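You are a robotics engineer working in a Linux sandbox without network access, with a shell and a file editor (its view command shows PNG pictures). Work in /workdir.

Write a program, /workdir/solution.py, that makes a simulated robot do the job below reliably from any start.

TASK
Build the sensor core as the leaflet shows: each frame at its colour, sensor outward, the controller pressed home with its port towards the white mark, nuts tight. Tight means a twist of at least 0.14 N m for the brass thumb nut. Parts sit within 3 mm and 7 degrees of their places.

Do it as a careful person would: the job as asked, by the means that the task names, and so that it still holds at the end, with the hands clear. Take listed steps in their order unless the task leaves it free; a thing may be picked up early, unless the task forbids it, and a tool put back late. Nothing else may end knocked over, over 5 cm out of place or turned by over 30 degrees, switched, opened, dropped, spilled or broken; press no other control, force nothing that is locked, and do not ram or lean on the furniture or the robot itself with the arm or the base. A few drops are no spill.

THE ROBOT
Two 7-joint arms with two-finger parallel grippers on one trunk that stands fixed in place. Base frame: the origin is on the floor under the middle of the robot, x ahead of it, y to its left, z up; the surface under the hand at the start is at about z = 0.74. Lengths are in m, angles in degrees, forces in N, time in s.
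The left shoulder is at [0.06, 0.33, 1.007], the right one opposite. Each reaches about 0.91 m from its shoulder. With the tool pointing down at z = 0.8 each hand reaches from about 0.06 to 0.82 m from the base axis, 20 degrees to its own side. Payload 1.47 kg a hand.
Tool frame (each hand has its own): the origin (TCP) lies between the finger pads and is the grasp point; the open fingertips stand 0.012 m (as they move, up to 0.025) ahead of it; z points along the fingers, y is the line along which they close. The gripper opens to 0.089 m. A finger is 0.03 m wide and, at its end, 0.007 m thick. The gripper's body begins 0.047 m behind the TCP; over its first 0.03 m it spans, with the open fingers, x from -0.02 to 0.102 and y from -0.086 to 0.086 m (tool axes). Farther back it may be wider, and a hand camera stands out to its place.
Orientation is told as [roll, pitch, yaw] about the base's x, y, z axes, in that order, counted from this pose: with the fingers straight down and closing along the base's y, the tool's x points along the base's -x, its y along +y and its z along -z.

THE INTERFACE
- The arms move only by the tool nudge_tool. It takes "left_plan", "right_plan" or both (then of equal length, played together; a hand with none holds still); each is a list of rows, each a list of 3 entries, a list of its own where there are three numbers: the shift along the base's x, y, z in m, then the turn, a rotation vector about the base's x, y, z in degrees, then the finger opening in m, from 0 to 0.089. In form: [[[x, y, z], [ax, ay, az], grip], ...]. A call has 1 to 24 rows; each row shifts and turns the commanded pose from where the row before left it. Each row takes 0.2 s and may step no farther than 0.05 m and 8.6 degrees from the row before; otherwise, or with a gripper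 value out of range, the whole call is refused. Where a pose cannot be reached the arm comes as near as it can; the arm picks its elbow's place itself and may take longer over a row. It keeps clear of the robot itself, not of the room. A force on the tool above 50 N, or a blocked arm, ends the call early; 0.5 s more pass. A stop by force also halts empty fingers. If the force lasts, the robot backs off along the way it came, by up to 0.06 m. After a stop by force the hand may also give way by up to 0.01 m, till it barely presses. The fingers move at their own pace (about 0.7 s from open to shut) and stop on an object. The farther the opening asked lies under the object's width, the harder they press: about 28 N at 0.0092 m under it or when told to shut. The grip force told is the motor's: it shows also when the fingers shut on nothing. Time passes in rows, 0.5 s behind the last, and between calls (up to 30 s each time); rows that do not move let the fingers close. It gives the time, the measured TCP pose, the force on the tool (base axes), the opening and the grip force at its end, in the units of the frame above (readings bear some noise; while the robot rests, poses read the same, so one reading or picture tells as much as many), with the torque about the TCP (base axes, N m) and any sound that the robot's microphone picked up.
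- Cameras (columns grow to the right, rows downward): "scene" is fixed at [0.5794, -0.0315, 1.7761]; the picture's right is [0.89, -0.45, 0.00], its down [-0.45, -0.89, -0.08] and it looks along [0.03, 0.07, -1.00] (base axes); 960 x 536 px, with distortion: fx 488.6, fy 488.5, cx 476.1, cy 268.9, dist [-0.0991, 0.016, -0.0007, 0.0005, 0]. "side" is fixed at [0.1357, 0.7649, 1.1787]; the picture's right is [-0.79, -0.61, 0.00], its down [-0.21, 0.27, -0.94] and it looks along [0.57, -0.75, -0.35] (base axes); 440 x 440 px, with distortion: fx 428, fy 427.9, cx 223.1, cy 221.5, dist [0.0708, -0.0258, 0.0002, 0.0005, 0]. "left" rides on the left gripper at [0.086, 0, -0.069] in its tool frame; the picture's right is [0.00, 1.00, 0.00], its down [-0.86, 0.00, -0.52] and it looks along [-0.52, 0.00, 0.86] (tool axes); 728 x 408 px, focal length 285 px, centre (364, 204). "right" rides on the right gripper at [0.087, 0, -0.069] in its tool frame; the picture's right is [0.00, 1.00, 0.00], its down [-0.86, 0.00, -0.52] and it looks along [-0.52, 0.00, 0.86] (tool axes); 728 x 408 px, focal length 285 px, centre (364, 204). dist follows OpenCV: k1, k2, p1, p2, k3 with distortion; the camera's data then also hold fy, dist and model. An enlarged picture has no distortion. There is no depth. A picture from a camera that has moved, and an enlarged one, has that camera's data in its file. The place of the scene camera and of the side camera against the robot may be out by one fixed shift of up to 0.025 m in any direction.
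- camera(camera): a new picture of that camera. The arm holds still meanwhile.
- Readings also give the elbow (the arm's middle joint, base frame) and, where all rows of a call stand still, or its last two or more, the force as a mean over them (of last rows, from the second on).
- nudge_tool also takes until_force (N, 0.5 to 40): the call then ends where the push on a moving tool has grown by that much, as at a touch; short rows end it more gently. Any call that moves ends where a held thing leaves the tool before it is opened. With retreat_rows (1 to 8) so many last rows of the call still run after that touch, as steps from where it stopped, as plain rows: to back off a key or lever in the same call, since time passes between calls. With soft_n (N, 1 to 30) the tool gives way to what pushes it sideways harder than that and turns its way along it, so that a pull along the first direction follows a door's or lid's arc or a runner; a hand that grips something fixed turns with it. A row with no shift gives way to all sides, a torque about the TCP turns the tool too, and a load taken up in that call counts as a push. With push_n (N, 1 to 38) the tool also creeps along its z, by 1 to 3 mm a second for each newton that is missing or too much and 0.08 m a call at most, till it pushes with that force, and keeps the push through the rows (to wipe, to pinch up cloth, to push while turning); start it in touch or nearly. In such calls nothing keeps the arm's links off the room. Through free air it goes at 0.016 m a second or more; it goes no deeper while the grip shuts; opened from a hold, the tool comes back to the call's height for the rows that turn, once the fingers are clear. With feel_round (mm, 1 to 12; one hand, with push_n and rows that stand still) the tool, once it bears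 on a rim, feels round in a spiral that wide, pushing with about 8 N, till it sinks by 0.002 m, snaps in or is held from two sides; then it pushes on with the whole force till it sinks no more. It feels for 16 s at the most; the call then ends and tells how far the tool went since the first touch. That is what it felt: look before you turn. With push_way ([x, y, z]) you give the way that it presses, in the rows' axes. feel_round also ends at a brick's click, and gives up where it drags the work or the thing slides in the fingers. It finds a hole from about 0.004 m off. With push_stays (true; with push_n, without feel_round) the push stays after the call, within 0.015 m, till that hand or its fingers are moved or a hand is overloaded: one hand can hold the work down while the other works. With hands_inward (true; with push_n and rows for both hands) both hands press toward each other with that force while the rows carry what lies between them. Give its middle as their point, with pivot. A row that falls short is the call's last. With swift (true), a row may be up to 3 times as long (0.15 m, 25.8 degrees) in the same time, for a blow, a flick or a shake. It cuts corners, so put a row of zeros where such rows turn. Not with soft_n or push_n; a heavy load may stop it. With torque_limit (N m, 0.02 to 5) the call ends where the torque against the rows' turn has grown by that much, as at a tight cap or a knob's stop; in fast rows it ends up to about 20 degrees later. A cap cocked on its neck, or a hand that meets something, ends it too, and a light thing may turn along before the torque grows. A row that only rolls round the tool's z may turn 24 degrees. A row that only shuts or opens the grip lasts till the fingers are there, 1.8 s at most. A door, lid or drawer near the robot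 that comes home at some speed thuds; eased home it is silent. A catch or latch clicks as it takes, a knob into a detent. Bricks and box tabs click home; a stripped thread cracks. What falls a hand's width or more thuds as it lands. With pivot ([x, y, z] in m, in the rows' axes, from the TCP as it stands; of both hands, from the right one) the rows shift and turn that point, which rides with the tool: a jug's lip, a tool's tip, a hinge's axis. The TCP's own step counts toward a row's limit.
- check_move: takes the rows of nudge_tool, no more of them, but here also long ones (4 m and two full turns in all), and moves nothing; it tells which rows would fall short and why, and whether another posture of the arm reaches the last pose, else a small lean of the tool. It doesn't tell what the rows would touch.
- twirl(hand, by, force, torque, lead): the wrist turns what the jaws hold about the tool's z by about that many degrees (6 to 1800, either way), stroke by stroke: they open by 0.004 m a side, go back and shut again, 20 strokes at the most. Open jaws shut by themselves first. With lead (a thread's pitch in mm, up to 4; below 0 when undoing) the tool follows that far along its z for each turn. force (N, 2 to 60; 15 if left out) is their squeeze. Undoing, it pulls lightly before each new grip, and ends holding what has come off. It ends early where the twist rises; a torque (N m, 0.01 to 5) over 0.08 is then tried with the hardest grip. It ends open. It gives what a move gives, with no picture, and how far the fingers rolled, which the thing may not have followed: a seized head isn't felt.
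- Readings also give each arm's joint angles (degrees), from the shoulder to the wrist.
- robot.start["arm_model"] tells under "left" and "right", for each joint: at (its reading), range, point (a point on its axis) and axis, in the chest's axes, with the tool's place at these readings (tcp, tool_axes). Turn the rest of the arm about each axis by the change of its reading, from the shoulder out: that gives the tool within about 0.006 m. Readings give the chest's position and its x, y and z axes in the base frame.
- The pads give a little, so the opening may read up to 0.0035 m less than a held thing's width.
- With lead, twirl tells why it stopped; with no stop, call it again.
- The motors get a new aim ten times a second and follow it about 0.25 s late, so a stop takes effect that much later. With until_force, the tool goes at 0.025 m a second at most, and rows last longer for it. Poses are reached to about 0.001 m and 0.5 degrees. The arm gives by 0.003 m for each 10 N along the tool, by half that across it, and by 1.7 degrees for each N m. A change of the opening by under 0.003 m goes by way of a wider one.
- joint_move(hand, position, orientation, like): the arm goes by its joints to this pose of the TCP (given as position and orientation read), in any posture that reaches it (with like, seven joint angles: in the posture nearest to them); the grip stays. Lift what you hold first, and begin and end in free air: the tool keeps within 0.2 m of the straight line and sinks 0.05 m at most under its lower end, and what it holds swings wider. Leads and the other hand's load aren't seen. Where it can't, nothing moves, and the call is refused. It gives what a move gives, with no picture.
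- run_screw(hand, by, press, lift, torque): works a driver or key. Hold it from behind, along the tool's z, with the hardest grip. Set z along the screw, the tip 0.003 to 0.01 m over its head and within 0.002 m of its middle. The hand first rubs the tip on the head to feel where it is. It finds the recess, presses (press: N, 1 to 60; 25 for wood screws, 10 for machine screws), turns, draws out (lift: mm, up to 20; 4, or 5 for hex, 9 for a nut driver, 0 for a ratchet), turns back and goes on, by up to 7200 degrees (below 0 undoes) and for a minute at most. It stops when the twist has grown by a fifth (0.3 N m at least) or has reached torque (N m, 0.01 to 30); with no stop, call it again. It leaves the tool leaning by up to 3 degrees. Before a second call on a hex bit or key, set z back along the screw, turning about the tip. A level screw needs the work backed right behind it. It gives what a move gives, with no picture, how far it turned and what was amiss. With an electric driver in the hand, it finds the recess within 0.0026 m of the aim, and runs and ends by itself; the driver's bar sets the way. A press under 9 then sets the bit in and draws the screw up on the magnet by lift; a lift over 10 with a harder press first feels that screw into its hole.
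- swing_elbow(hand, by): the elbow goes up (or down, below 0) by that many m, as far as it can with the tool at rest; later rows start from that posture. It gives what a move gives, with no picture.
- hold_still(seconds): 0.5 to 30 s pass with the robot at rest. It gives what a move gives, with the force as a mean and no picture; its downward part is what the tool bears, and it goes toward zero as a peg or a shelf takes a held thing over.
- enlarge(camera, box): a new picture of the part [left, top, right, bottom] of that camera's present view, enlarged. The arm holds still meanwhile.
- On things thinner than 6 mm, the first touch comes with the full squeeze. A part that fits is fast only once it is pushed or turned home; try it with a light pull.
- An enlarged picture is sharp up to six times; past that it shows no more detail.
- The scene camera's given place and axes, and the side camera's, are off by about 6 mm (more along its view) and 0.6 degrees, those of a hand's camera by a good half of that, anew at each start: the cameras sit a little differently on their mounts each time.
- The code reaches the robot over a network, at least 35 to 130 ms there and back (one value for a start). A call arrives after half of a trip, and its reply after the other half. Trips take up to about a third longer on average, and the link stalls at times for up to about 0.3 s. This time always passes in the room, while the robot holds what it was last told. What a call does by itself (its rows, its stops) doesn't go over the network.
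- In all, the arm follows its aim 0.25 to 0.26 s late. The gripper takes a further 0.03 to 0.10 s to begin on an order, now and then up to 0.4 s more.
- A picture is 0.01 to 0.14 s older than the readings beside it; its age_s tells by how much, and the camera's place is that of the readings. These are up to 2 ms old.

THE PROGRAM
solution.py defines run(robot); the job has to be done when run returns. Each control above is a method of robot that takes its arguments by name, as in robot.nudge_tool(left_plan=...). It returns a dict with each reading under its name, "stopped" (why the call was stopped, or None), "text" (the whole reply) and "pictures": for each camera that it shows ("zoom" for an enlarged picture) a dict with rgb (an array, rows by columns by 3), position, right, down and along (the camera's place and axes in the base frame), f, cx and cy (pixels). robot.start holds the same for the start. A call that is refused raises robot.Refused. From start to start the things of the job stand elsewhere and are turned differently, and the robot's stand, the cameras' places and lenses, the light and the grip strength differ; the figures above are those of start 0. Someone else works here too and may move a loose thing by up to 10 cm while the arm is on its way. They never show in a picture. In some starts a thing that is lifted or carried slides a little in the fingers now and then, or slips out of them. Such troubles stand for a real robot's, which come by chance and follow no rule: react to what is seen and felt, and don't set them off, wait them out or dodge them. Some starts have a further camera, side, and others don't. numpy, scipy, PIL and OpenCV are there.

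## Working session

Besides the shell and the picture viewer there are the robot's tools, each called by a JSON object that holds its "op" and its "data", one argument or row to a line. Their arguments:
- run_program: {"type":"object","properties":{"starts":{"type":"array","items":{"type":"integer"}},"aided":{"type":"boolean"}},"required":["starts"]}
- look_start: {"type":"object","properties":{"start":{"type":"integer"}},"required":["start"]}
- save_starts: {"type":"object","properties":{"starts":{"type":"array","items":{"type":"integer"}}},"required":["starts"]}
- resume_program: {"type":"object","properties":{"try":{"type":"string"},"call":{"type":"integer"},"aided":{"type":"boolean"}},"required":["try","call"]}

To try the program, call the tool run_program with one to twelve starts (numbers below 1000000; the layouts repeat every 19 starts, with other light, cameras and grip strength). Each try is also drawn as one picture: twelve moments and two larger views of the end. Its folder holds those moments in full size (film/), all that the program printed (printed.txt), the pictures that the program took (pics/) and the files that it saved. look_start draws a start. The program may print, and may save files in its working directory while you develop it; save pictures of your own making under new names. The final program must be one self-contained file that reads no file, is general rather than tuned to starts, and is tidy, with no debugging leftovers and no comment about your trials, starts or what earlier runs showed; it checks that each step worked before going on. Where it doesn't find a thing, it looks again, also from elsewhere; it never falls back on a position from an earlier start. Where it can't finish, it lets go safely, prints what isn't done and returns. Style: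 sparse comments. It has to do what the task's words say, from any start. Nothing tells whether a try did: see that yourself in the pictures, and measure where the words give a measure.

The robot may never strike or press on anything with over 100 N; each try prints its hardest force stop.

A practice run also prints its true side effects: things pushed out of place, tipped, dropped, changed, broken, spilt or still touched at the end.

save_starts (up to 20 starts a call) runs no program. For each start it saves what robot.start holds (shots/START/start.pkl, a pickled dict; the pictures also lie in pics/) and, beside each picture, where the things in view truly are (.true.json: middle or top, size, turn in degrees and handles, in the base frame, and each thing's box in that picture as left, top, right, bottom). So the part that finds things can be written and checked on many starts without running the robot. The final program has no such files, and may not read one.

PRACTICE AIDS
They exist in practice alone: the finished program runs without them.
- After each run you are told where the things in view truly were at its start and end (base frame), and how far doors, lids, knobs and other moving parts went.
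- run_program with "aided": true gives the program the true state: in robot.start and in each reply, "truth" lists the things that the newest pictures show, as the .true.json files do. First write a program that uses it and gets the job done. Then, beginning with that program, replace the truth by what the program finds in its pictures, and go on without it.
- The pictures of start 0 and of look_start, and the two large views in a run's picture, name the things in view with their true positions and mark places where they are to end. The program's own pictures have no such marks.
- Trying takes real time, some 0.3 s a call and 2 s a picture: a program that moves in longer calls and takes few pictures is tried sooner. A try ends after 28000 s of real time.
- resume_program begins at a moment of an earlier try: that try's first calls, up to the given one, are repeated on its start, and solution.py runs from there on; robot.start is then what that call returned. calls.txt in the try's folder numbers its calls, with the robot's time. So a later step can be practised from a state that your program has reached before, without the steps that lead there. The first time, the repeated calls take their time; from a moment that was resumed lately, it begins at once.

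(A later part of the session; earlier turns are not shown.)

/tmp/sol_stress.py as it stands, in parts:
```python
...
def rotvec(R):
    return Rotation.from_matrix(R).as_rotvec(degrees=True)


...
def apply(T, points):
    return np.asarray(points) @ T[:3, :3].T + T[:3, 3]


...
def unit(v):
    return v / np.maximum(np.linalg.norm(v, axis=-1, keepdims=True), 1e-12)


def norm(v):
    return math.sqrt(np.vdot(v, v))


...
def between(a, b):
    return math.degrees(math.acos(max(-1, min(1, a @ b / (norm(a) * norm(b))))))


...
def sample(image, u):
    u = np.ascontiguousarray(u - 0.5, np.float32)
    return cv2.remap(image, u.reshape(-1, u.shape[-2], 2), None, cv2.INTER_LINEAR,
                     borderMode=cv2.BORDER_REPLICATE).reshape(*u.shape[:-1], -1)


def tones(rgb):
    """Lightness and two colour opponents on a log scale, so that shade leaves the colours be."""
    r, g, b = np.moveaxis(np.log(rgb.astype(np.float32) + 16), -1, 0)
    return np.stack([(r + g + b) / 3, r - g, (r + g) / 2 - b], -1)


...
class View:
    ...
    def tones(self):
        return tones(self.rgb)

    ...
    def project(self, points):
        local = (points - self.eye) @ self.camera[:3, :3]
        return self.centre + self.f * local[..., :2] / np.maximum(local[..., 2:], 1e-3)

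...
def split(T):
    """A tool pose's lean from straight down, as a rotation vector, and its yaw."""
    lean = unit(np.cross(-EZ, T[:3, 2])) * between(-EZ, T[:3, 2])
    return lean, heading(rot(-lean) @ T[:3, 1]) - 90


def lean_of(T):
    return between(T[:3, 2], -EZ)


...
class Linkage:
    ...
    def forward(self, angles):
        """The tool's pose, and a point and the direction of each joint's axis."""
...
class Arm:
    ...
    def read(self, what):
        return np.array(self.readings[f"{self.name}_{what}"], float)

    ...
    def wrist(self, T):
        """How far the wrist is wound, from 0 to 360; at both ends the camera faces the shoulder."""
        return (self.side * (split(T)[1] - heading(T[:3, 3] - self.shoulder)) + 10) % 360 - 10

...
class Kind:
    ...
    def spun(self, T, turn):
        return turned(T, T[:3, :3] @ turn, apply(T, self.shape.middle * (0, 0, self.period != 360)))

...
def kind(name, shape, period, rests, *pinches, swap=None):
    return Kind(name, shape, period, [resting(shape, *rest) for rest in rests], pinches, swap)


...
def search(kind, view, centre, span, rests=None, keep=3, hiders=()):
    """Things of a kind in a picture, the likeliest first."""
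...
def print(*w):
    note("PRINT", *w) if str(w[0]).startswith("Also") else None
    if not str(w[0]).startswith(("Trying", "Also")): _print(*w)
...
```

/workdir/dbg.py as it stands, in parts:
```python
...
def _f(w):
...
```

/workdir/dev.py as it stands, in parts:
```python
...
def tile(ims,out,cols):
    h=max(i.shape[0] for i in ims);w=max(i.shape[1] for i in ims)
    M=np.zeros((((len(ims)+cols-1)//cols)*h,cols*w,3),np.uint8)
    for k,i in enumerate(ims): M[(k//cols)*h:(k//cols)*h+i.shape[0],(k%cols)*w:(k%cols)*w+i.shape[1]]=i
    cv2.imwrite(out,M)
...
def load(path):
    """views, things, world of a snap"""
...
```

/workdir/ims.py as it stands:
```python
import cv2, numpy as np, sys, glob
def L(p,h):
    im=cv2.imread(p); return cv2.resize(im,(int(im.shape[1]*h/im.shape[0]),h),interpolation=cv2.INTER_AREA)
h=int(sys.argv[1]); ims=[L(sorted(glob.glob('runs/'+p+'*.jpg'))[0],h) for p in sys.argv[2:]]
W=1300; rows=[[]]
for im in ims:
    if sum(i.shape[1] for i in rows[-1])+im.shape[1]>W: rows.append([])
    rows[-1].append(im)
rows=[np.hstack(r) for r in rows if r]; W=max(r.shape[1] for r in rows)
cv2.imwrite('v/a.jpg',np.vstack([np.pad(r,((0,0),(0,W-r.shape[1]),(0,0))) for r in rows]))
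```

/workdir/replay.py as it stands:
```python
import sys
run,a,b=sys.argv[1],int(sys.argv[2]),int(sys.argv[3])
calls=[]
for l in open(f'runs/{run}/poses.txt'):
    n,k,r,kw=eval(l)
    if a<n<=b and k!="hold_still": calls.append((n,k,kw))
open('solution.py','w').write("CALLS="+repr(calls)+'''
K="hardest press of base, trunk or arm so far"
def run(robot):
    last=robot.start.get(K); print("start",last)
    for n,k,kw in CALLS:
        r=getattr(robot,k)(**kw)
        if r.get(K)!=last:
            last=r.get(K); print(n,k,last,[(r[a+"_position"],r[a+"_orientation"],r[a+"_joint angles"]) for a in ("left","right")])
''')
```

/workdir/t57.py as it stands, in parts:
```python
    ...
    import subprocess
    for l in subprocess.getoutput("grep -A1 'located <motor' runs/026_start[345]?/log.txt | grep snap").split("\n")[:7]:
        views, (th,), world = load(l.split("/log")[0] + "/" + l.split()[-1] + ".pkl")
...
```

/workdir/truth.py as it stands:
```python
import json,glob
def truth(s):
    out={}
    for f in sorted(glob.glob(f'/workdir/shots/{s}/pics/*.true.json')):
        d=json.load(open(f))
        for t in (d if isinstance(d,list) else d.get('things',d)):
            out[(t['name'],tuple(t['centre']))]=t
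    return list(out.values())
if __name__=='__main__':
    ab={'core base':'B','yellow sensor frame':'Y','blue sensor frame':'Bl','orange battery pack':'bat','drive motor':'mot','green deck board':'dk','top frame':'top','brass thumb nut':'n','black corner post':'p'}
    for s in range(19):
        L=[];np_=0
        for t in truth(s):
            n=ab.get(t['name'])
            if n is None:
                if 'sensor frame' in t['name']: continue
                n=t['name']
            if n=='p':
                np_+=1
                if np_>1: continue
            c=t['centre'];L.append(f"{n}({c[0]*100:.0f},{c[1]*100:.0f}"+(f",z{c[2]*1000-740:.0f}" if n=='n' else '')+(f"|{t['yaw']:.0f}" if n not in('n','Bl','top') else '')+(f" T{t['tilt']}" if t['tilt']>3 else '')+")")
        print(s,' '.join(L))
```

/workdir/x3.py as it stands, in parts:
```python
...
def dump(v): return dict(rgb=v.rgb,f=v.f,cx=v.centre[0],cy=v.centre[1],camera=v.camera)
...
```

```bash
cd /workdir && cat > t60.py <<'E'
from dev import *
from dev import _f
import re,random
rows=[]
def patch(v,T):
    x,y=np.meshgrid(np.arange(-13,13,.2),np.arange(9,-9,-.2))
    return sample(v.rgb,v.project(apply(T,np.dstack([x,y,np.full_like(x,2.7)]).reshape(-1,3)*MM).reshape(*x.shape,3)))
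out=[]
for d in sorted(glob.glob('runs/03[0-3]_start*')+glob.glob('runs/02[1-9]_start*')):
    try: L=open(d+'/log.txt').read().split('\n')
    except: continue
    for a,b in zip(L,L[1:]):
        m=re.search(r'(located|to pass) <(red|green|blue|yellow) frame',a)
        if m and 'snap' in b:
            k=b.split()[-1]
            try: views,things,world=load(f'{d}/{k}.pkl')
            except Exception as e: continue
            T=things[0].T
            ps=[]
            for v in views:
                c=unit(v.eye-T[:3,3])@T[:3,2]
                ps.append((c,v.f/norm(v.eye-T[:3,3])/1e3,patch(v,T)))
            out.append((d,k,m.group(2),T,ps,a))
pickle.dump(out,open('sensors.pkl','wb')); print(len(out))
E
timeout 550 python3 t60.py; python3 - <<'E'
import pickle,cv2,numpy as np,random
o=pickle.load(open('/workdir/sensors.pkl','rb'))
up=[(e,p) for e in o for p in e[4] if p[0]>.3 and e[3][2,1]>.98]
fl=[(e,p) for e in o for p in e[4] if p[0]>.3 and e[3][2,2]>.9]
random.seed(1);print(len(up),len(fl))
S=random.sample(up,16)+random.sample(fl,16)
ims=[p[2][...,::-1] for e,p in S]
cv2.imwrite('/workdir/v/a.jpg',np.vstack([np.hstack(ims[i:i+8]) for i in range(0,32,8)]))
E
```

```text
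301
345 36
```

View /workdir/v/a.jpg

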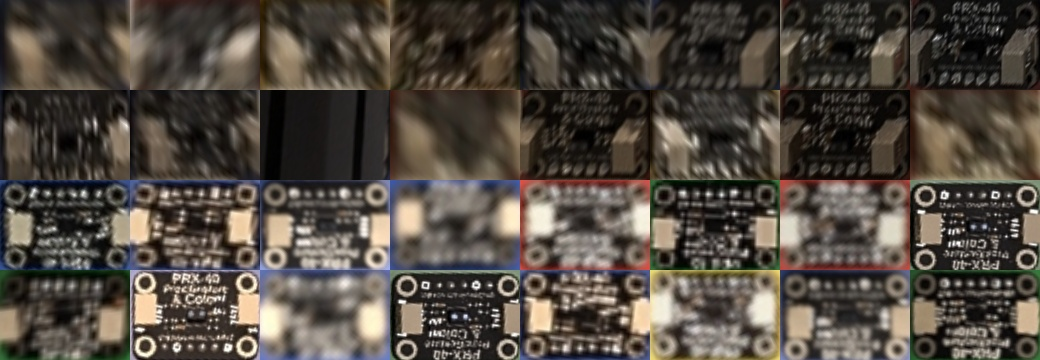

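```bash
cd /workdir && cat > t61.py <<'E'
from dev import *
from dev import _f
o=pickle.load(open('sensors.pkl','rb'))
x=np.arange(-13,13,.2);y=np.arange(9,-9,-.2)
def amp(p):
    L=tones(p)[...,0]; m=np.abs(x)<7.62; r=[]
    for s in(-1,1):
        rows=np.array([L[np.abs(y-s*c)<.55][:,m].mean(0) for c in (5.7,6.35,7)])
        rows=rows-rows.mean(1,keepdims=True)
        r.append(np.abs(rows@np.exp(2j*np.pi*x[m]/2.54)).max()/m.sum())
    return np.array(r)
up=[sum(amp(p[2]) for p in e[4] if p[0]>.3) for e in o if e[3][2,1]>.995 and max(p[0] for p in e[4])>.3]
d=np.array([a-b for a,b in up]); print('upright',len(d),np.percentile(d,[0,2,10,25,50,75,100]))
last={}
for e in o:
    key=e[0],e[2]; T=e[3]; kind=FRAMES[e[2]]
    cue=sum([amp(p[2]) for p in e[4] if p[0]>.3],np.zeros(2))
    if key in last:
        P=last[key]; ang=[norm(rotvec(Q[:3,:3]@P[:3,:3].T)) for Q in (T,kind.spun(T,kind.swap))]
        if min(ang)>25: print(e[0][5:],e[1][:4],e[2],'tilt %.0f->%.0f'%(between(P[:3,2],EZ),between(T[:3,2],EZ)),'angles',np.round(ang),'cue %.3f'%(cue[0]-cue[1]), '' if abs(cue[0]-cue[1])<.02 else 'agree' if (ang[0]<ang[1])==(cue[0]>cue[1]) else 'DISAGREE')
        keep_=(cue[0]>cue[1]) if abs(cue[0]-cue[1])>.02 else ang[0]<ang[1]
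        last[key]=T if keep_ else kind.spun(T,kind.swap)
    else: last[key]=T
E
python3 t61.py | tail -75
```

```text
023_start0 k050 blue tilt 107->70 angles [149. 116.] cue -0.006 
023_start0 k054 blue tilt 70->96 angles [117. 143.] cue -0.001 
023_start13 k036 blue tilt 91->179 angles [ 90. 178.] cue 0.000 
023_start13 k039 blue tilt 179->179 angles [149.  31.] cue 0.000 
023_start13 k041 blue tilt 179->131 angles [147.  60.] cue 0.000 
023_start13 k050 green tilt 91->26 angles [132.  97.] cue -0.269 agree
023_start13 k053 green tilt 26->51 angles [137.  92.] cue 0.193 DISAGREE
023_start29 k037 blue tilt 91->166 angles [ 78. 179.] cue 0.000 
023_start29 k039 blue tilt 166->129 angles [ 38. 170.] cue 0.000 
023_start29 k048 green tilt 91->172 angles [157.  88.] cue 0.000 
023_start29 k050 green tilt 172->145 angles [166.  42.] cue 0.000 
023_start4 k036 blue tilt 91->124 angles [97. 92.] cue 0.000 
023_start4 k037 blue tilt 124->66 angles [162. 166.] cue 0.000 
023_start4 k040 blue tilt 66->92 angles [169. 153.] cue 0.099 DISAGREE
023_start4 k050 green tilt 91->172 angles [ 91. 146.] cue 0.000 
023_start4 k052 green tilt 172->137 angles [ 88. 105.] cue 0.000 
025_start0 k042 blue tilt 91->180 angles [130. 109.] cue 0.000 
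025_start0 k044 blue tilt 180->133 angles [ 69. 132.] cue 0.000 
025_start0 k053 green tilt 89->179 angles [ 91. 179.] cue 0.000 
025_start0 k055 green tilt 179->131 angles [ 53. 161.] cue 0.000 
025_start0 k064 red tilt 90->179 angles [179.  91.] cue 0.000 
025_start0 k066 red tilt 179->130 angles [179.  50.] cue 0.000 
025_start0 k075 yellow tilt 90->31 angles [148.  83.] cue -0.240 agree
025_start44 k081 red tilt 91->56 angles [ 35. 180.] cue 0.388 agree
025_start44 k086 red tilt 55->27 angles [145.  88.] cue 0.000 
025_start46 k080 blue tilt 91->0 angles [125. 117.] cue -0.498 agree
025_start46 k082 blue tilt 0->49 angles [ 92. 108.] cue -0.233 DISAGREE
026_start0 k059 blue tilt 91->90 angles [116. 115.] cue 0.212 DISAGREE
026_start0 k061 blue tilt 90->90 angles [180. 178.] cue 0.000 
026_start0 k063 blue tilt 90->7 angles [134. 115.] cue -0.218 agree
026_start0 k065 blue tilt 7->49 angles [145.  59.] cue -0.361 agree
026_start0 k074 green tilt 91->1 angles [149. 100.] cue 0.690 DISAGREE
026_start0 k076 green tilt 1->35 angles [127.  66.] cue -0.171 agree
026_start0 k085 red tilt 91->9 angles [100. 179.] cue -0.266 DISAGREE
026_start0 k094 red tilt 5->52 angles [ 50. 166.] cue 0.224 agree
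026_start0 k103 yellow tilt 90->0 angles [116. 124.] cue -0.201 DISAGREE
026_start0 k105 yellow tilt 0->34 angles [ 79. 111.] cue 0.269 agree
033_start1 k122 green tilt 90->158 angles [180. 111.] cue 0.000 
033_start1 k125 green tilt 158->180 angles [ 75. 109.] cue 0.000 
033_start1 k127 green tilt 180->133 angles [130.  71.] cue 0.000 
033_start13 k103 blue tilt 91->5 angles [ 97. 168.] cue 0.174 agree
033_start13 k119 blue tilt 1->31 angles [152.  42.] cue 0.204 DISAGREE
033_start13 k140 yellow tilt 91->179 angles [ 89. 179.] cue 0.000 
033_start13 k146 yellow tilt 179->149 angles [ 33. 172.] cue 0.000 
033_start14 k090 blue tilt 92->8 angles [179. 100.] cue 0.071 DISAGREE
033_start14 k092 blue tilt 8->91 angles [179.  99.] cue 0.020 DISAGREE
033_start14 k114 yellow tilt 92->180 angles [ 88. 178.] cue 0.000 
033_start14 k119 yellow tilt 179->131 angles [159.  53.] cue 0.000 
033_start3 k091 yellow tilt 91->158 angles [180. 111.] cue 0.000 
033_start3 k094 yellow tilt 158->179 angles [157.  31.] cue 0.000 
033_start3 k098 yellow tilt 179->180 angles [111.  69.] cue 0.000 
033_start3 k100 yellow tilt 180->132 angles [ 71. 132.] cue 0.000 
033_start4 k088 blue tilt 91->1 angles [110. 133.] cue 0.420 agree
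033_start4 k094 blue tilt 5->34 angles [140.  50.] cue -0.255 agree
033_start4 k115 yellow tilt 91->179 angles [180.  89.] cue 0.000 
033_start4 k124 yellow tilt 179->132 angles [152.  56.] cue 0.000 
033_start6 k094 blue tilt 91->169 angles [100. 179.] cue 0.000 
033_start6 k096 blue tilt 169->151 angles [ 53. 145.] cue 0.000 
033_start6 k105 green tilt 91->56 angles [ 35. 180.] cue 0.343 agree
033_start6 k112 green tilt 55->24 angles [93. 95.] cue -0.359 DISAGREE
033_start6 k114 green tilt 24->51 angles [151.  70.] cue -0.225 agree
033_start8 k126 blue tilt 91->68 angles [178. 159.] cue 0.046 DISAGREE
033_start8 k127 blue tilt 68->60 angles [ 35. 146.] cue -0.001 
033_start8 k131 blue tilt 60->92 angles [169. 155.] cue 0.112 DISAGREE
033_start8 k135 blue tilt 92->60 angles [179. 152.] cue -0.014 
033_start8 k136 blue tilt 60->93 angles [153. 180.] cue 0.111 agree
033_start8 k146 green tilt 90->56 angles [ 34. 180.] cue 0.390 agree
033_start8 k154 green tilt 55->174 angles [127. 155.] cue 0.000 
033_start8 k158 green tilt 174->1 angles [177. 174.] cue -0.448 agree
033_start8 k164 green tilt 1->47 angles [146.  60.] cue -0.251 agree
033_start9 k076 green tilt 91->163 angles [106. 179.] cue 0.000 
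033_start9 k079 green tilt 163->179 angles [107.  76.] cue 0.000 
033_start9 k081 green tilt 179->131 angles [133.  70.] cue 0.000 
033_start9 k096 yellow tilt 91->156 angles [ 68. 166.] cue 0.000 
033_start9 k098 yellow tilt 156->130 angles [ 71. 121.] cue 0.000 
```

```bash
cd /workdir && python3 t61.py | head -1; python3 - <<'E'
import pickle, numpy as np
np.set_printoptions(precision=3,suppress=True,linewidth=200)
for f in 'a_geom b_models c_vision d_arm'.split(): exec(open(f'src/{f}.py').read())
s=pickle.load(open('shots/8/start.pkl','rb'))
class R: start=s
rd=dict(s); arms=[Arm(R,rd,n) for n in ('left','right')]
prev={}
for l in open('runs/033_start8/poses.txt'):
    n,k,r,kw=eval(l)
    if 85<=n<=391:
        rd.update(r)
        for a in arms:
            q=a.read('joint angles'); P=a.linkage.forward(q)[1]
            if a.name in prev and np.abs(prev[a.name]-q).max()>1 and (lean_of(a.T)>38 or norm(a.force)>15 or P[4,0]<.22 and abs(P[4,1])<.3 or P[3,1]<-.365):
                print(n,k,a.name,a.T[:3,3],'lean %.0f wrist %.0f'%(lean_of(a.T),a.wrist(a.T)),'hub',P[4],'elb',P[3],q,a.force)
            prev[a.name]=q
E
```

```text
upright 182 [-0.008  0.001  0.036  0.082  0.154  0.212  0.375]
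269 joint_move right [ 0.364 -0.226  0.897] lean 45 wrist 269 hub [ 0.368 -0.365  1.114] elb [ 0.077 -0.319  1.304] [-26.9  -7.7  19.6 142.8  42.2  75.7  39.8] [0.1 1.  0.3]
272 nudge_tool right [ 0.364 -0.226  0.784] lean 45 wrist 269 hub [ 0.376 -0.357  1.006] elb [ 0.163 -0.357  1.285] [-24.6  11.1  20.1 145.   44.6  56.6  30.1] [-0.1  0.4 -0.2]
273 nudge_tool right [ 0.364 -0.225  0.774] lean 45 wrist 269 hub [ 0.377 -0.356  0.996] elb [ 0.172 -0.361  1.281] [-24.3  13.2  20.  144.8  44.9  54.7  29.1] [ 0.  -0.4 -0.1]
277 nudge_tool right [ 0.363 -0.227  0.794] lean 45 wrist 269 hub [ 0.375 -0.359  1.016] elb [ 0.154 -0.354  1.288] [-24.7   9.1  19.7 145.2  44.3  58.4  30.7] [-0.4 -1.   0.3]
278 nudge_tool right [ 0.363 -0.227  0.9  ] lean 45 wrist 269 hub [ 0.367 -0.367  1.117] elb [ 0.074 -0.319  1.304] [-25.4  -8.2  17.8 142.9  41.9  76.3  39.8] [ 0.2  0.1 -0.7]
284 joint_move right [ 0.354 -0.203  0.919] lean 41 wrist 273 hub [ 0.259 -0.104  1.138] elb [ 0.032 -0.316  1.303] [ 21.1 -13.2  25.6 142.8 -32.7  72.4 131.7] [-0.7 -0.4 -0.2]
285 joint_move right [ 0.352 -0.199  0.913] lean 56 wrist 274 hub [ 0.253 -0.055  1.103] elb [ 0.086 -0.292  1.301] [ 49.   -1.3   5.9 138.3 -43.   84.8 145.5] [-0.6  0.  -0.3]
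286 joint_move right [ 0.351 -0.194  0.904] lean 70 wrist 275 hub [ 0.247 -0.009  1.051] elb [ 0.116 -0.237  1.284] [ 57.9  11.2   1.9 133.1 -46.8  94.5 153.4] [0.2 0.5 0.7]
287 nudge_tool right [ 0.35  -0.195  0.792] lean 70 wrist 275 hub [ 0.26  -0.007  0.945] elb [ 0.161 -0.172  1.238] [ 57.   28.8   1.3 130.7 -48.5  83.7 164.2] [-0.3 -0.6  0.5]
288 nudge_tool right [ 0.351 -0.193  0.778] lean 70 wrist 275 hub [ 0.262 -0.005  0.931] elb [ 0.167 -0.163  1.229] [ 57.   31.5   1.1 129.5 -48.7  82.7 165.3] [-0.2  0.8  1.2]
290 nudge_tool right [ 0.351 -0.194  0.808] lean 70 wrist 275 hub [ 0.259 -0.007  0.961] elb [ 0.155 -0.181  1.247] [ 57.1  26.1   1.4 131.3 -48.1  85.2 162.6] [ 0.8 -0.3 -0.6]
291 nudge_tool right [ 0.351 -0.195  0.888] lean 70 wrist 275 hub [ 0.249 -0.011  1.037] elb [ 0.122 -0.23   1.28 ] [ 57.4  13.1   2.  133.5 -46.9  92.7 155. ] [-0.5  0.1 -0.1]
292 joint_move right [ 0.347 -0.195  0.918] lean 53 wrist 219 hub [ 0.25  -0.062  1.116] elb [ 0.077 -0.304  1.303] [ 52.1  -4.2   2.5 139.1 -41.3  83.5  87.7] [0.3 0.7 0.7]
```

```bash
cd /workdir && python3 replay.py 033_start8 271 293 && sed -i 's/if r.get(K)!=last:/if 1:/; s/print(n,k,last,.*$/print(n,k,last,r["right_position"],r["right_orientation"],r["right_finger_gap"],r["right_ft_force"],str(r["stopped"])[:60]); (n in (275,276,286)) and __import__("cv2").imwrite(f"m{n}.png",robot.camera(camera="scene")["pictures"]["scene"]["rgb"][...,::-1])/' solution.py && tail -5 solution.py | cut -c1-200
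```

```text
    last=robot.start.get(K); print("start",last)
    for n,k,kw in CALLS:
        r=getattr(robot,k)(**kw)
        if 1:
            last=r.get(K); print(n,k,last,r["right_position"],r["right_orientation"],r["right_finger_gap"],r["right_ft_force"],str(r["stopped"])[:60]); (n in (275,276,286)) and __import__("cv2").imwri
```

{"op": "resume_program", "data": {
  "try": "033_start8",
  "call": 271
}}

```text
start 8: the program ran to its end; ended at 437 s after 25 calls; force stops 0; side effects: none; picture: runs/039_start8/film.png
truly, at the start (base frame, m): core base middle [0.445, 0.084, 0.793], turned 137.0 degrees; yellow sensor frame middle [0.452, 0.378, 0.786], turned -26.0 degrees; red sensor frame middle [0.433, 0.339, 0.786], turned -26.0 degrees; green sensor frame middle [0.414, 0.299, 0.786], turned -26.0 degrees; blue sensor frame middle [0.394, 0.26, 0.786], turned -26.0 degrees; black corner post middle [0.571, -0.045, 0.79], turned -86.0 degrees; black corner post middle [0.574, -0.093, 0.79], turned -86.0 degrees; black corner post middle [0.577, -0.141, 0.79], turned -86.0 degrees; black corner post middle [0.58, -0.188, 0.79], turned -86.0 degrees; orange battery pack middle [0.717, -0.033, 0.748], turned -39.0 degrees; drive motor middle [0.554, 0.51, 0.753], turned -77.0 degrees; green deck board middle [0.69, -0.139, 0.755], turned -64.0 degrees; top frame middle [0.652, 0.298, 0.755], turned -93.0 degrees; brass thumb nut middle [0.406, -0.115, 0.746], turned 28.0 degrees; brass thumb nut middle [0.392, -0.054, 0.746], turned -27.0 degrees; brass thumb nut middle [0.536, -0.136, 0.754], turned 162.0 degrees
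truly, at the end (base frame, m): core base middle [0.44, 0.083, 0.793], turned 137.0 degrees; yellow sensor frame middle [0.452, 0.378, 0.786], turned -26.0 degrees; red sensor frame middle [0.433, 0.339, 0.786], turned -26.0 degrees; green sensor frame middle [0.414, 0.299, 0.786], turned -26.0 degrees; blue sensor frame middle [0.394, 0.26, 0.786], turned -26.0 degrees; black corner post middle [0.571, -0.045, 0.79], turned -86.0 degrees; black corner post middle [0.574, -0.093, 0.79], turned -86.0 degrees; black corner post middle [0.577, -0.141, 0.79], turned -86.0 degrees; black corner post middle [0.58, -0.188, 0.79], turned -86.0 degrees; orange battery pack middle [0.452, 0.096, 0.756], turned 137.0 degrees; drive motor middle [0.426, 0.068, 0.761], turned 137.0 degrees; green deck board middle [0.351, -0.196, 0.745], turned -67.0 degrees; top frame middle [0.652, 0.298, 0.755], turned -93.0 degrees; brass thumb nut middle [0.406, -0.115, 0.746], turned 28.0 degrees; brass thumb nut middle [0.392, -0.054, 0.746], turned -27.0 degrees; brass thumb nut middle [0.536, -0.136, 0.754], turned 162.0 degrees
start None
272 nudge_tool None [0.364, -0.2256, 0.7847] [1.4, -45.0, 109.4] 0.0586 [0.3, 0.4, -0.2] None
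273 nudge_tool None [0.3643, -0.2247, 0.774] [1.3, -44.8, 109.5] 0.0586 [0.4, -0.2, -0.1] None
274 nudge_tool None [0.3634, -0.2255, 0.7726] [1.2, -44.7, 109.8] 0.0586 [-0.1, -0.1, 0.9] None
275 nudge_tool None [0.363, -0.2254, 0.7712] [1.1, -44.7, 109.8] 0.0586 [0.3, 0.2, -0.4] None
276 nudge_tool None [0.3637, -0.2258, 0.7715] [1.4, -44.6, 109.5] 0.0439 [0.2, 0.6, -0.6] None
277 nudge_tool 33 N [0.3633, -0.2268, 0.7946] [1.8, -44.9, 109.1] 0.0439 [-0.4, -0.1, 0.2] None
278 nudge_tool 33 N [0.3618, -0.2268, 0.9001] [1.8, -44.9, 109.1] 0.0439 [0.5, 0.3, 0.3] None
279 joint_move 33 N [0.3603, -0.2235, 0.9064] [1.0, -30.7, 109.5] 0.0439 [0.2, -0.4, -0.6] None
280 joint_move 33 N [0.3588, -0.2182, 0.9125] [0.6, -16.3, 110.0] 0.0439 [0.6, -0.7, -1.3] None
281 joint_move 33 N [0.3575, -0.2145, 0.9197] [0.6, -1.8, 109.9] 0.0439 [0.2, -0.1, -0.5] None
282 joint_move 33 N [0.3567, -0.2104, 0.923] [0.4, 12.4, 110.1] 0.0439 [0.1, 0.0, 0.1] None
283 joint_move 33 N [0.3547, -0.2068, 0.9223] [0.1, 26.6, 109.9] 0.0439 [1.0, 0.4, 0.4] None
284 joint_move 33 N [0.3536, -0.2026, 0.9192] [0.5, 41.2, 110.4] 0.0439 [0.7, 0.6, -1.6] None
285 joint_move 33 N [0.3526, -0.1985, 0.9135] [0.1, 55.6, 110.2] 0.0439 [0.4, 0.3, 0.5] None
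286 joint_move 33 N [0.351, -0.1944, 0.9039] [-0.3, 70.1, 110.0] 0.0439 [0.1, 0.2, -0.5] None
287 nudge_tool 33 N [0.3504, -0.1947, 0.7916] [-0.2, 70.0, 110.1] 0.0439 [0.3, -0.4, 0.6] None
288 nudge_tool 33 N [0.3511, -0.1932, 0.7762] [-0.4, 70.1, 109.9] 0.0439 [-0.5, 0.2, 0.8] stopped in row 12 (right hand): the force on the tool change
289 nudge_tool 33 N [0.3506, -0.1942, 0.776] [-0.4, 70.1, 109.9] 0.0519 [0.0, -0.1, -0.1] None
290 nudge_tool 33 N [0.3506, -0.1935, 0.8073] [-0.3, 70.0, 109.9] 0.0519 [0.2, 0.0, 0.1] None
291 nudge_tool 33 N [0.3501, -0.1949, 0.8869] [-0.3, 69.9, 110.0] 0.0519 [0.2, -0.3, -0.6] None
292 joint_move 33 N [0.3466, -0.1957, 0.9173] [47.0, 26.5, 178.3] 0.0519 [-0.1, 0.5, -0.1] None
293 joint_move 33 N [0.3429, -0.1965, 0.9421] [35.6, -9.2, -145.1] 0.0519 [0.3, -0.3, 0.6] None
```

```bash
cd /workdir && sed -n 110,260p src/c_vision.py; cat t52.py; for s in 4 6 9 12; do ./lg 033_start$s | awk '/FLIPPED/{f=1} f' | grep -A4 " laid " | grep "wide" | tail -1; done
```

```text
        """For each edge point: its place, its normal, the offset to the picture's edge and a weight."""
        points, u, normal, motion = self.outline(shape, T, hiders)
        if len(points) < 3:
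            return np.zeros((0, 3)), np.zeros((0, 3)), np.zeros(0), np.zeros(0)
        pull = np.einsum("ni,nij->nj", normal, motion)
        scale = np.linalg.norm(pull, axis=1)
        span = max(reach * np.median(scale), 1.5)
        steps = np.arange(-np.ceil(span) - 1, np.ceil(span) + 1.1, 0.5)
        tangent = np.c_[normal[:, 1], -normal[:, 0]]
        spots = (u[:, None, None] + steps[:, None] * normal[:, None, None]
                 + np.array([-1.5, 0, 1.5])[:, None, None] * tangent[:, None, None])
        across = sum(sample(g, spots).mean(1) * normal[:, k, None, None] for k, g in enumerate(self.slopes))
        aside = sum(sample(g, spots[:, 1]) * tangent[:, k, None, None] for k, g in enumerate(self.slopes))
        strength = np.linalg.norm(across, axis=-1)
        left, here, right = strength[:, :-2], strength[:, 1:-1], strength[:, 2:]
        peak = (here >= left) & (here > right) & (here > 1.7 * np.linalg.norm(aside, axis=-1)[:, 1:-1])
        merit = peak * np.sqrt(here) * np.exp(-(steps[1:-1] / span) ** 2)
        pick = np.arange(len(u)), merit.argmax(1)
        bend = np.minimum(left[pick] - 2 * here[pick] + right[pick], -1e-9)
        offset = steps[1:-1][pick[1]] + 0.25 * np.clip((left[pick] - right[pick]) / bend, -1, 1)
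        weight = peak[pick] * here[pick] ** 2 / (here[pick] ** 2 + 0.025 ** 2)
        return points, pull / scale[:, None], offset / scale, weight

    def grain(self, shrink):
        """Edge directions as doubled angles, in a picture made smaller."""
        shrink = 1.25 ** max(0, round(np.log(shrink) / np.log(1.25)))
        if shrink not in self.levels:
            small = cv2.resize(self.tones, None, fx=1 / shrink, fy=1 / shrink, interpolation=cv2.INTER_AREA)
            gx, gy = slopes(small, 0.7)
            xx, xy, yy = (gx * gx).sum(-1), (gx * gy).sum(-1), (gy * gy).sum(-1)
            field = np.stack([xx - yy, 2 * xy], -1) / (xx + yy + 0.04 ** 2)[..., None]
            self.levels[shrink] = cv2.GaussianBlur(field, (0, 0), 0.6)
        return self.levels[shrink], shrink


def sweep(shape, poses, views, shifts, step, hiders=(), keep=4):
    """The best few of all the poses under all the shifts, with their scores."""
    scores = np.zeros((len(poses), len(shifts)))
    for k, T in enumerate(poses):
        count = 0
        for view in views:
            points, u, normal, motion = view.outline(shape, T, hiders, 220)
            if len(points) < 3:
                continue
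            field, shrink = view.grain(0.8 * step * view.f / norm(apply(T, shape.middle) - view.eye))
            spots = (u + (shifts @ motion.reshape(-1, 3).T).reshape(len(shifts), -1, 2)) / shrink
            doubled = np.c_[normal[:, 0] ** 2 - normal[:, 1] ** 2, 2 * normal[:, 0] * normal[:, 1]]
            scores[k] += sample(field, spots).reshape(len(shifts), -1) @ doubled.ravel()
            count += len(points)
        scores[k] /= count + 10
    found = []
    for index in np.argsort(-scores, axis=None)[:60 * keep]:
        k, j = divmod(index, len(shifts))
        T = shifted(poses[k], shifts[j])
        if all(np.abs(apply(T, shape.corners) - apply(other, shape.corners)).max() > 3 * step for _, other in found):
            found.append((scores[k, j], T))
            if len(found) == keep:
                break
    return found


def tint(shape, T, views, hiders=()):
    """Near 1 where the colours are as they should be, near 0 where they are not."""
    marks = np.array([m for view in views for m in view.colours(shape, T, hiders)], float).reshape(-1, 2)
    wanted, like = marks.T
    return (wanted @ like) / (wanted.sum() + 0.3) - ((1 - wanted) @ like) / ((1 - wanted).sum() + 1)


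def spots(shape, rest, headings, view, centre, span, keep, step=0.003):
    """The poses within span of the centre at which the picture's colours suit the shape best."""
    border = int((shape.radius + 0.03) / step)
    nx, ny = (np.asarray(span) / step * np.ones(2)).astype(int)
    x, y = np.meshgrid(*(c + np.arange(-n - border, n + border + 1) * step for c, n in zip(centre, (nx, ny))),
                       indexing="ij")
    blurred = cv2.GaussianBlur(view.tones, (0, 0), 0.3 * step * view.f / (view.eye[2] - TABLE))

    @lru_cache
    def plan_view(colour, level):
        u = view.project(np.stack([x, y, np.full_like(x, TABLE + level * step)], -1))
        return (likeness(colour, sample(blurred, u), view.grey) * view.inside(u)).astype(np.float32)

    marks = [(name, apply(rest, p)) for name, p in compress(shape.marks, shape.telling(rest[2, :3] * 10))]
    wanted = np.array([" " not in name for name, _ in marks])
    weights = np.where(wanted, 1 / wanted.sum(), -1 / max(1, (~wanted).sum()))
    scores = np.zeros((len(headings), 2 * nx + 1, 2 * ny + 1), np.float32)
    for score, angle in zip(scores, headings):
        R = rz(angle)
        for (name, point), weight in zip(marks, weights):
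            i, j, level = np.round(R @ point / step).astype(int) + (border, border, 0)
            score += weight * plan_view(name.split()[-1], level)[i:i + 2 * nx + 1, j:j + 2 * ny + 1]
    best, found = scores.max(0), []
    while len(found) < keep and best.max() > 0.15:
        i, j = np.unravel_index(best.argmax(), best.shape)
        place = x[i + border, j + border], y[i + border, j + border], TABLE
        found.append((best[i, j], pose(rz(headings[scores[:, i, j].argmax()]), place) @ rest))
        best[max(0, i - 5):i + 6, max(0, j - 5):j + 6] = 0
    return found


def traced(shape, rest, headings, view, centre, span, keep):
    """Like spots, for a side that has only edges to go by; it keeps to the middle of a wide span."""
    span = min(np.max(span), 0.06)
    poses = [pose(rz(angle), (*centre[:2], TABLE) + shift) @ rest for angle in headings for shift in grid(span, 0.04)]
    return [(2 * score, T) for score, T in sweep(shape, poses, [view], grid(0.028, 0.004), 0.004, keep=keep)]


def stitched(pictures, camera):
    """One view out of several enlargements from the same place."""
    f = np.median([p["f"] for p in pictures])
    boxes = [(np.array([[0, 0], p["rgb"].shape[1::-1]]) - (p["cx"], p["cy"])) * f / p["f"] for p in pictures]
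    low = np.min(boxes, (0, 1))
    size = tuple((np.max(boxes, (0, 1)) - low).astype(int))
    whole = np.zeros((*size[::-1], 3), np.uint8) + np.median(pictures[0]["rgb"], (0, 1)).astype(np.uint8)
    for p, box in sorted(zip(pictures, boxes), key=lambda pair: pair[0]["f"]):
        scale = f / p["f"]
        warp = np.c_[np.eye(2) * scale, box[0] - low + (scale - 1) / 2]
        cv2.warpAffine(p["rgb"], warp, size, whole, borderMode=cv2.BORDER_TRANSPARENT)
    return View({"rgb": whole, "f": f, "cx": -low[0], "cy": -low[1]}, camera)


def grid(span, step, first=EX, second=EY):
    line = np.arange(-round(span / step), round(span / step) + 1) * step
    return np.array([a * first + b * second for a in line for b in line if np.hypot(a, b) <= span * 1.1])


def robust_solve(J, offset, weight, reach, stiffness, drift):
    """One weighted least-squares step, held back by a prior from which the estimate is `drift` away."""
    x = np.zeros(J.shape[1])
    for _ in range(5):
        w = weight / (1 + ((offset - J @ x) / max(0.35 * reach, 0.12 * MM)) ** 2) / (0.5 * MM) ** 2
        x = np.linalg.solve((J.T * w) @ J + np.diag(stiffness), (J.T * w) @ offset - stiffness * drift)
    return x


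def twist_rows(points, normals, about, axes):
    return np.c_[normals @ axes, np.radians(np.cross(points - about, normals)) @ axes]


def twisted(T, x, about, axes):
    return shifted(turned(T, axes @ x[3:], about), axes @ x[:3])


def agreement(shape, T, views, hiders=()):
    """The share of the shape's visible edges that the pictures show where they should be."""
    hits = count = 0
    for view in views:
        _, _, offset, weight = view.match(shape, T, 0.5 * MM, hiders)
        pixel = norm(apply(T, shape.middle) - view.eye) / view.f
        hits += (weight * np.exp(-(offset / max(0.4 * MM, 1.3 * pixel)) ** 2)).sum()
        count += len(weight)
    return hits / (count + 5)
from dev import *
from dev import _f
import multiprocessing as mp,sys,io,contextlib
class S(Bench):
    def __init__(s,world,views): s.things=world;s.core=world[0];s.phantoms=[];s.views=views;s.doubts=0
    def nearest(s,p): return type('A',(),dict(shoulder=np.array([.06,.33*np.sign(p[1]),1]),side=1))
    def look(s,*a,**k): return s.views[1]
def job(p):
    views,(th,),world=load(f'runs/{p}_close.pkl')
    me=min((t for t in world if t.kind is th.kind and not t.seated),key=lambda t:norm(t.middle-th.middle));me.fallen=True
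    b=S(world,views);t0=time.time();o=io.StringIO()
    me.T=pose(p=(*th.middle[:2],TABLE+.01))
    with contextlib.redirect_stdout(o):
        G=sorted((g for g in b.landings(me,views[0]) if g.score>.25 and norm((g.middle-th.middle)[:2])<.04),key=lambda g:-g.score)
        if not G: return f'{p} no guess',[]
        r=b.examine(me,views[0],G)
    return f"{p} was {_f(th)} now {_f(r)} e{r.edges:.2f} sure {sure(r)} {'tumbled' if 'tumbling' in o.getvalue() else ''} {time.time()-t0:.0f}s",[draw(v,[r.body],size=(160,140)) for v in views]
if __name__=='__main__':
  ims=[]
  with mp.Pool(2) as P:
    for o,r in P.imap(job,sys.argv[1:]): print(o,flush=True);ims+=r
  tile(ims,'v/a.jpg',8)
1819 #1250   snap k144_wide
1928 #1261   snap k147_wide
1546 #1051   snap k120_wide
1538 #1076   snap k125_wide
```

```bash
cd /workdir && cat > t62.py <<'E'
from dev import *
from dev import _f
ims=[]
for p,true in (('033_start4/k144',(.312,.148)),('033_start6/k147',(.195,-.069)),('033_start9/k120',(.301,.116)),('033_start12/k125',(.353,-.045))):
    (v,),_,world=load(f'runs/{p}_wide.pkl')
    me=next(t for t in world if t.kind is TOP); print(p,_f(me),me.middle,true)
    ims.append(cv2.resize(v.rgb[...,::-1],None,fx=.5,fy=.5))
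    for c,span in ((me.middle,.13),(np.r_[true,0],.06)):
        print('  ',[_f(t) for t in search(TOP,v,c,span,TOP.rests,3)[:3]])
tile(ims,'v/a.jpg',2)
E
python3 t62.py
```

```text
033_start4/k144 <top frame (365.2,232.2,792.4|70.8 t64.9) s0.60> [0.361 0.22  0.799] (0.312, 0.148)
   ['<top frame (382.7,90.1,793.5|116.8 t70.0) s0.48>', '<top frame (405.5,109.1,793.5|14.6 t70.0) s0.41>', '<top frame (415.9,89.3,740.0|68.4) s0.29>']
   ['<top frame (288.9,154.9,783.6|-143.7 t50.0) s0.29>', '<top frame (292.7,156.5,764.0|-133.7 t25.0) s0.27>', '<top frame (272.9,163.7,740.0|95.3) s0.23>']
033_start6/k147 <top frame (364.4,31.5,792.9|164.1 t64.9) s0.60> [0.361 0.019 0.799] (0.195, -0.069)
   ['<top frame (480.2,20.7,783.6|114.2 t50.0) s0.57>', '<top frame (481.1,-32.2,783.6|108.1 t50.0) s0.43>', '<top frame (472.2,29.7,793.5|9.7 t70.0) s0.32>']
   ['<top frame (233.7,-15.1,793.5|108.2 t70.0) s0.28>', '<top frame (248.9,-5.9,764.0|-33.5 t25.0) s0.23>', '<top frame (245.8,-5.5,740.0|60.9) s0.16>']
033_start9/k120 <top frame (365.4,212.0,793.8|-113.5 t65.2) s0.60> [0.36 0.2  0.8 ] (0.301, 0.116)
   ['<top frame (463.7,75.6,783.6|95.8 t50.0) s0.55>', '<top frame (449.8,69.9,783.6|107.2 t50.0) s0.50>', '<top frame (442.7,69.1,793.5|119.3 t70.0) s0.30>']
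   ['<top frame (301.0,116.3,769.1|116.8 t180.0) s0.69>', '<top frame (301.0,116.3,769.1|116.8 t180.0) s0.69>', '<top frame (301.0,116.5,769.1|27.0 t180.0) s0.69>']
033_start12/k125 <top frame (370.0,-249.0,792.6|-43.0 t65.0) s0.60> [ 0.36  -0.24   0.799] (0.353, -0.045)
   ['<top frame (243.5,-222.3,793.5|-75.0 t70.0) s0.35>', '<top frame (453.8,-360.8,793.5|-36.6 t70.0) s0.26>', '<top frame (218.7,-225.8,764.0|29.6 t25.0) s0.23>']
   ['<top frame (354.4,-44.6,769.1|116.3 t180.0) s0.77>', '<top frame (354.4,-44.6,769.1|116.3 t180.0) s0.77>', '<top frame (354.8,-44.6,771.0|114.6 t150.0) s0.67>']
```

View /workdir/v/a.jpg

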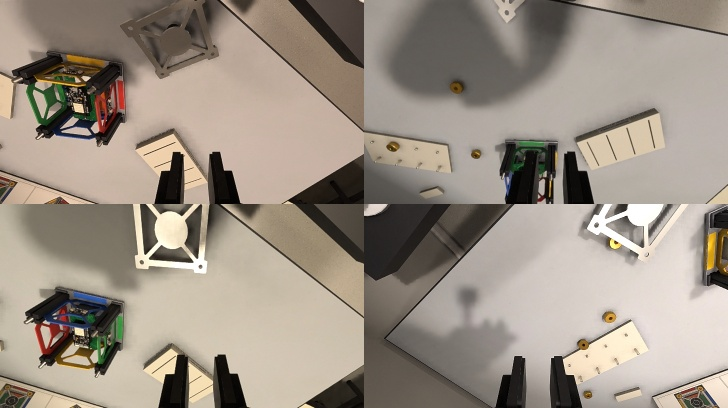

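```bash
cd /workdir && ./lg 033_start2 | awk '/==== step battery/{f=1} /==== step motor/{f=0} f' | cut -c1-135 | grep -v "trace\|core 0\|at grasp\|posture\|lifted\|stop \|_wide\|_pick" | head -80
```

```text
107 #75 [real 82 cpu 11] ==== step battery
126 #88 located <battery (735.9,79.7,739.6|-19.3 t1.1) s0.79> 0.78 from [<battery (735.6,79.3,740.0|-19.0) s0.76>] was <battery (737.8,
126 #88   snap k009_close
126 #88   off [221.2 20.0 -8.1] 6.55e-05 33.8
126 #88 grasp left 44 23 w27.4 (733.9,80.2,772.3|-19.3 t175.0)
130 #92 before pick 0.886 [-0.28 0.53 -0.00]
139 #96 gripped 28.1 [0.40 0.20 0.00]
153 #103 DROPPED [hover 0] 0
153 #103 TROUBLE the battery slipped out of the fingers
169 #119 located <battery (511.4,57.6,752.6|-53.6 t93.1) s0.43> 0.73 from [<battery (500.0,51.3,778.7|127.5 t90.0) s0.73> <battery (500
169 #119   snap k013_close
169 #119   off [3.4 2.8 -3.7] 93.1 -0.449
169 #119 grasp left 479 80 w16.3 (519.0,63.1,777.1|126.2 t176.9)
187 #123 before pick 0.498 [-0.37 1.1 -0.00]
195 #127 TROUBLE the fingers met something beside the battery
212 #137 located <battery (511.9,56.9,752.4|-53.3 t93.8) s0.49> 0.72 from [<battery (511.8,56.8,752.6|-53.6 t93.1) s0.67>] was <battery
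212 #137   snap k016_close
212 #137   off [3.8 2.2 -4.0] 93.8 -0.154
212 #137 grasp left 509 80 w16.3 (519.6,62.7,776.8|-53.4 t176.2)
230 #141 before pick 0.46 [0.37 -0.12 -0.00]
237 #144 TROUBLE the fingers met something beside the battery
251 #154 located <battery (511.8,57.0,751.9|-53.0 t96.1) s0.48> 0.69 from [<battery (511.7,56.7,752.4|-53.2 t93.8) s0.70>] was <battery
251 #154   snap k019_close
251 #154   off [3.7 2.3 -4.8] 96.1 0.165
251 #154 drag <battery (511.8,57.0,751.9|-53.0 t96.1) s0.60> (515.1,55.9,790.3|-30.0 t180.0) [-0.04 -0.03 0.00]
284 #164 TROUBLE the battery cannot be gripped where it lies
301 #173 located <battery (485.9,36.2,751.1|-53.3 t96.3) s0.23> 0.59 from [<battery (482.0,33.6,751.9|-53.2 t96.1) s0.27>] was <battery
301 #173   snap k021_close
304 #180 noticed <battery (505.4,323.7,753.7|179.1 t90.0) s0.60>
316 #186 located <battery (478.6,332.3,753.1|-3.7 t91.4) s0.29> 0.51 from [<battery (494.1,330.9,753.7|-1.2 t90.0) s0.42> <battery (485
316 #186   snap k024_close
319 #189 located <battery (482.8,330.9,761.9|154.5 t118.9) s0.00> 0.38 from [<battery (475.2,324.6,771.2|-111.3 t90.0) s0.32>] was <bat
319 #189   snap k025_close
323 #192 located <battery (508.5,332.5,759.1|-166.7 t98.0) s0.00> 0.37 from [<battery (520.8,331.9,771.2|113.6 t90.0) s0.26>] was <batt
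323 #192   snap k026_close
346 #206 noticed <battery (479.5,314.0,771.2|-54.4 t90.0) s0.44>
358 #212 located <battery (490.3,320.8,792.8|178.2 t88.8) s0.00> 0.54 from [<battery (466.9,306.7,753.7|178.9 t90.0) s0.66> <battery (4
358 #212   snap k028_close
383 #226 noticed <battery (520.2,303.1,771.2|45.3 t90.0) s0.44>
393 #232 located <battery (519.8,329.7,772.1|117.8 t93.4) s0.27> 0.26 from [<battery (515.8,330.3,771.2|-142.2 t90.0) s0.32>] was <batt
393 #232   snap k030_close
426 #246 noticed <battery (547.7,303.5,771.2|-128.2 t90.0) s0.50>
439 #252 located <battery (501.2,299.4,752.9|173.3 t88.5) s0.22> 0.5 from [<battery (500.4,304.8,753.7|-19.3 t90.0) s0.37> <battery (51
439 #252   snap k032_close
475 #266 TROUBLE the battery is nowhere to be seen
484 #275 noticed <battery (505.4,323.7,753.7|179.1 t90.0) s0.60>
498 #281 located <battery (493.8,275.3,754.8|178.7 t91.0) s0.38> 0.73 from [<battery (496.3,274.9,753.7|-1.5 t90.0) s0.65> <battery (48
498 #281   snap k035_close
498 #281   off [-20.6 223.9 -1.1] 90 -128
498 #281 drag <battery (493.8,275.3,754.7|178.7 t90.0) s0.60> (499.9,291.5,793.4|-90.0 t180.0) [-0.05 0.00 0.00]
533 #295 TROUBLE the battery cannot be gripped where it lies
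545 #304 located <battery (459.7,347.9,756.8|-168.8 t179.3) s0.31> 0.33 from [<battery (479.8,332.8,753.7|-2.5 t90.0) s0.46> <battery (
545 #304   snap k037_close
572 #324 noticed <battery (475.4,319.5,753.7|-2.8 t90.0) s0.50>
584 #330 located <battery (433.8,320.6,753.0|-3.3 t87.5) s0.31> 0.5 from [<battery (433.4,321.0,753.7|-2.8 t90.0) s0.61> <battery (441.
584 #330   snap k040_close
589 #333 located <battery (480.7,303.2,778.8|-18.4 t100.4) s0.20> 0.33 from [<battery (475.7,309.5,771.2|47.0 t90.0) s0.39> <battery (4
589 #333   snap k041_close
616 #347 noticed <battery (843.8,218.9,753.7|68.4 t90.0) s0.49>
692 #378 TROUBLE the battery is nowhere to be seen
720 #400 noticed <battery (475.6,319.5,753.7|-1.9 t90.0) s0.50>
730 #406 located <battery (480.1,331.4,751.0|-2.3 t90.6) s0.35> 0.68 from [<battery (483.0,346.3,753.7|176.7 t90.0) s0.65> <battery (45
730 #406   snap k045_close
734 #409 located <battery (448.0,328.9,753.6|5.8 t89.7) s0.36> 0.43 from [<battery (446.4,344.7,753.7|5.1 t90.0) s0.51> <battery (446.6
734 #409   snap k046_close
753 #421 GAVE UP out of real time
```

```bash
cd /workdir && python3 ims.py 300 033_start2/k013; grep -n "def battery_shape" -A16 src/b_models.py; grep "#119 located" runs/033_start2/log.txt; grep -B8 "#119 located" runs/033_start2/log.txt | cut -c1-150
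```

```text
31:def battery_shape():
32-    s = Shape()
33-    s.prism(rect(-31.2, 31.2, -13.7, 13.7, 3.2), 2.7, 13.6, "--")
34-    s.solid(rect(-28.5, 28.5, -11, 11), 0, 16.3)
35-    s.rolled(28.5, 11, 2.7, 13.6, 1)
36-    s.rolled(28.5, 11, 2.7, 2.7, -1)
37-    s.paint(rect(7.5, 26.6, -10.7, 10.7), 16.3)
38-    s.mark("orange", [*rect(-24, -12, -7, 7), *rect(-6, 2, -7, 7)], 16.3)
39-    s.mark("orange", [*rect(-20, 20, -12.6, 12.6), (-30, 0)], 15.5)
40-    s.mark("not orange", rect(12, 22, -6, 6), 16.3)
41-    s.mark("not orange", [*rect(-18, 18, -23, 23), (-41, 0), (41, 0)], 8)
42-    s.mark("orange", [*rect(-22, 22, -6, 6), *rect(-10, 14, -4, 4)], -0.8)
43-    s.mark("orange", [*rect(-26, 26, -14, 14), *rect(-31.6, 31.6, -5, 5)], 8)
44-    for z in (-10, 26):
45-        s.mark("not orange", [(-15, 0), (15, 0)], z)
46-    return s
47-
169 #119 located <battery (511.4,57.6,752.6|-53.6 t93.1) s0.43> 0.73 from [<battery (500.0,51.3,778.7|127.5 t90.0) s0.73> <battery (500.0,51.3,778.7|-52.5 t90.0) s0.73> <battery (506.4,56.2,765.0|-52.2) s0.73>] was <battery (521.0,49.0,750.0|0.0) s1.00>
130 #92   snap k010_pick
138 #95 at grasp [-0.00 0.00 0.00] [-0.09 0.03 -0.08] [0.00 0.50 -0.50]
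139 #96 gripped 28.1 [0.40 0.20 0.00]
141 #97 lifted 28.1 [-1.00 -0.20 -0.50]
153 #103 DROPPED [hover 0] 0
153 #103 TROUBLE the battery slipped out of the fingers
159 #113 trace [521.0 49.0 750.0] 0.475
163 #116   snap k012_wide
169 #119 located <battery (511.4,57.6,752.6|-53.6 t93.1) s0.43> 0.73 from [<battery (500.0,51.3,778.7|127.5 t90.0) s0.73> <battery (500.0,51.3,778.7|-
```

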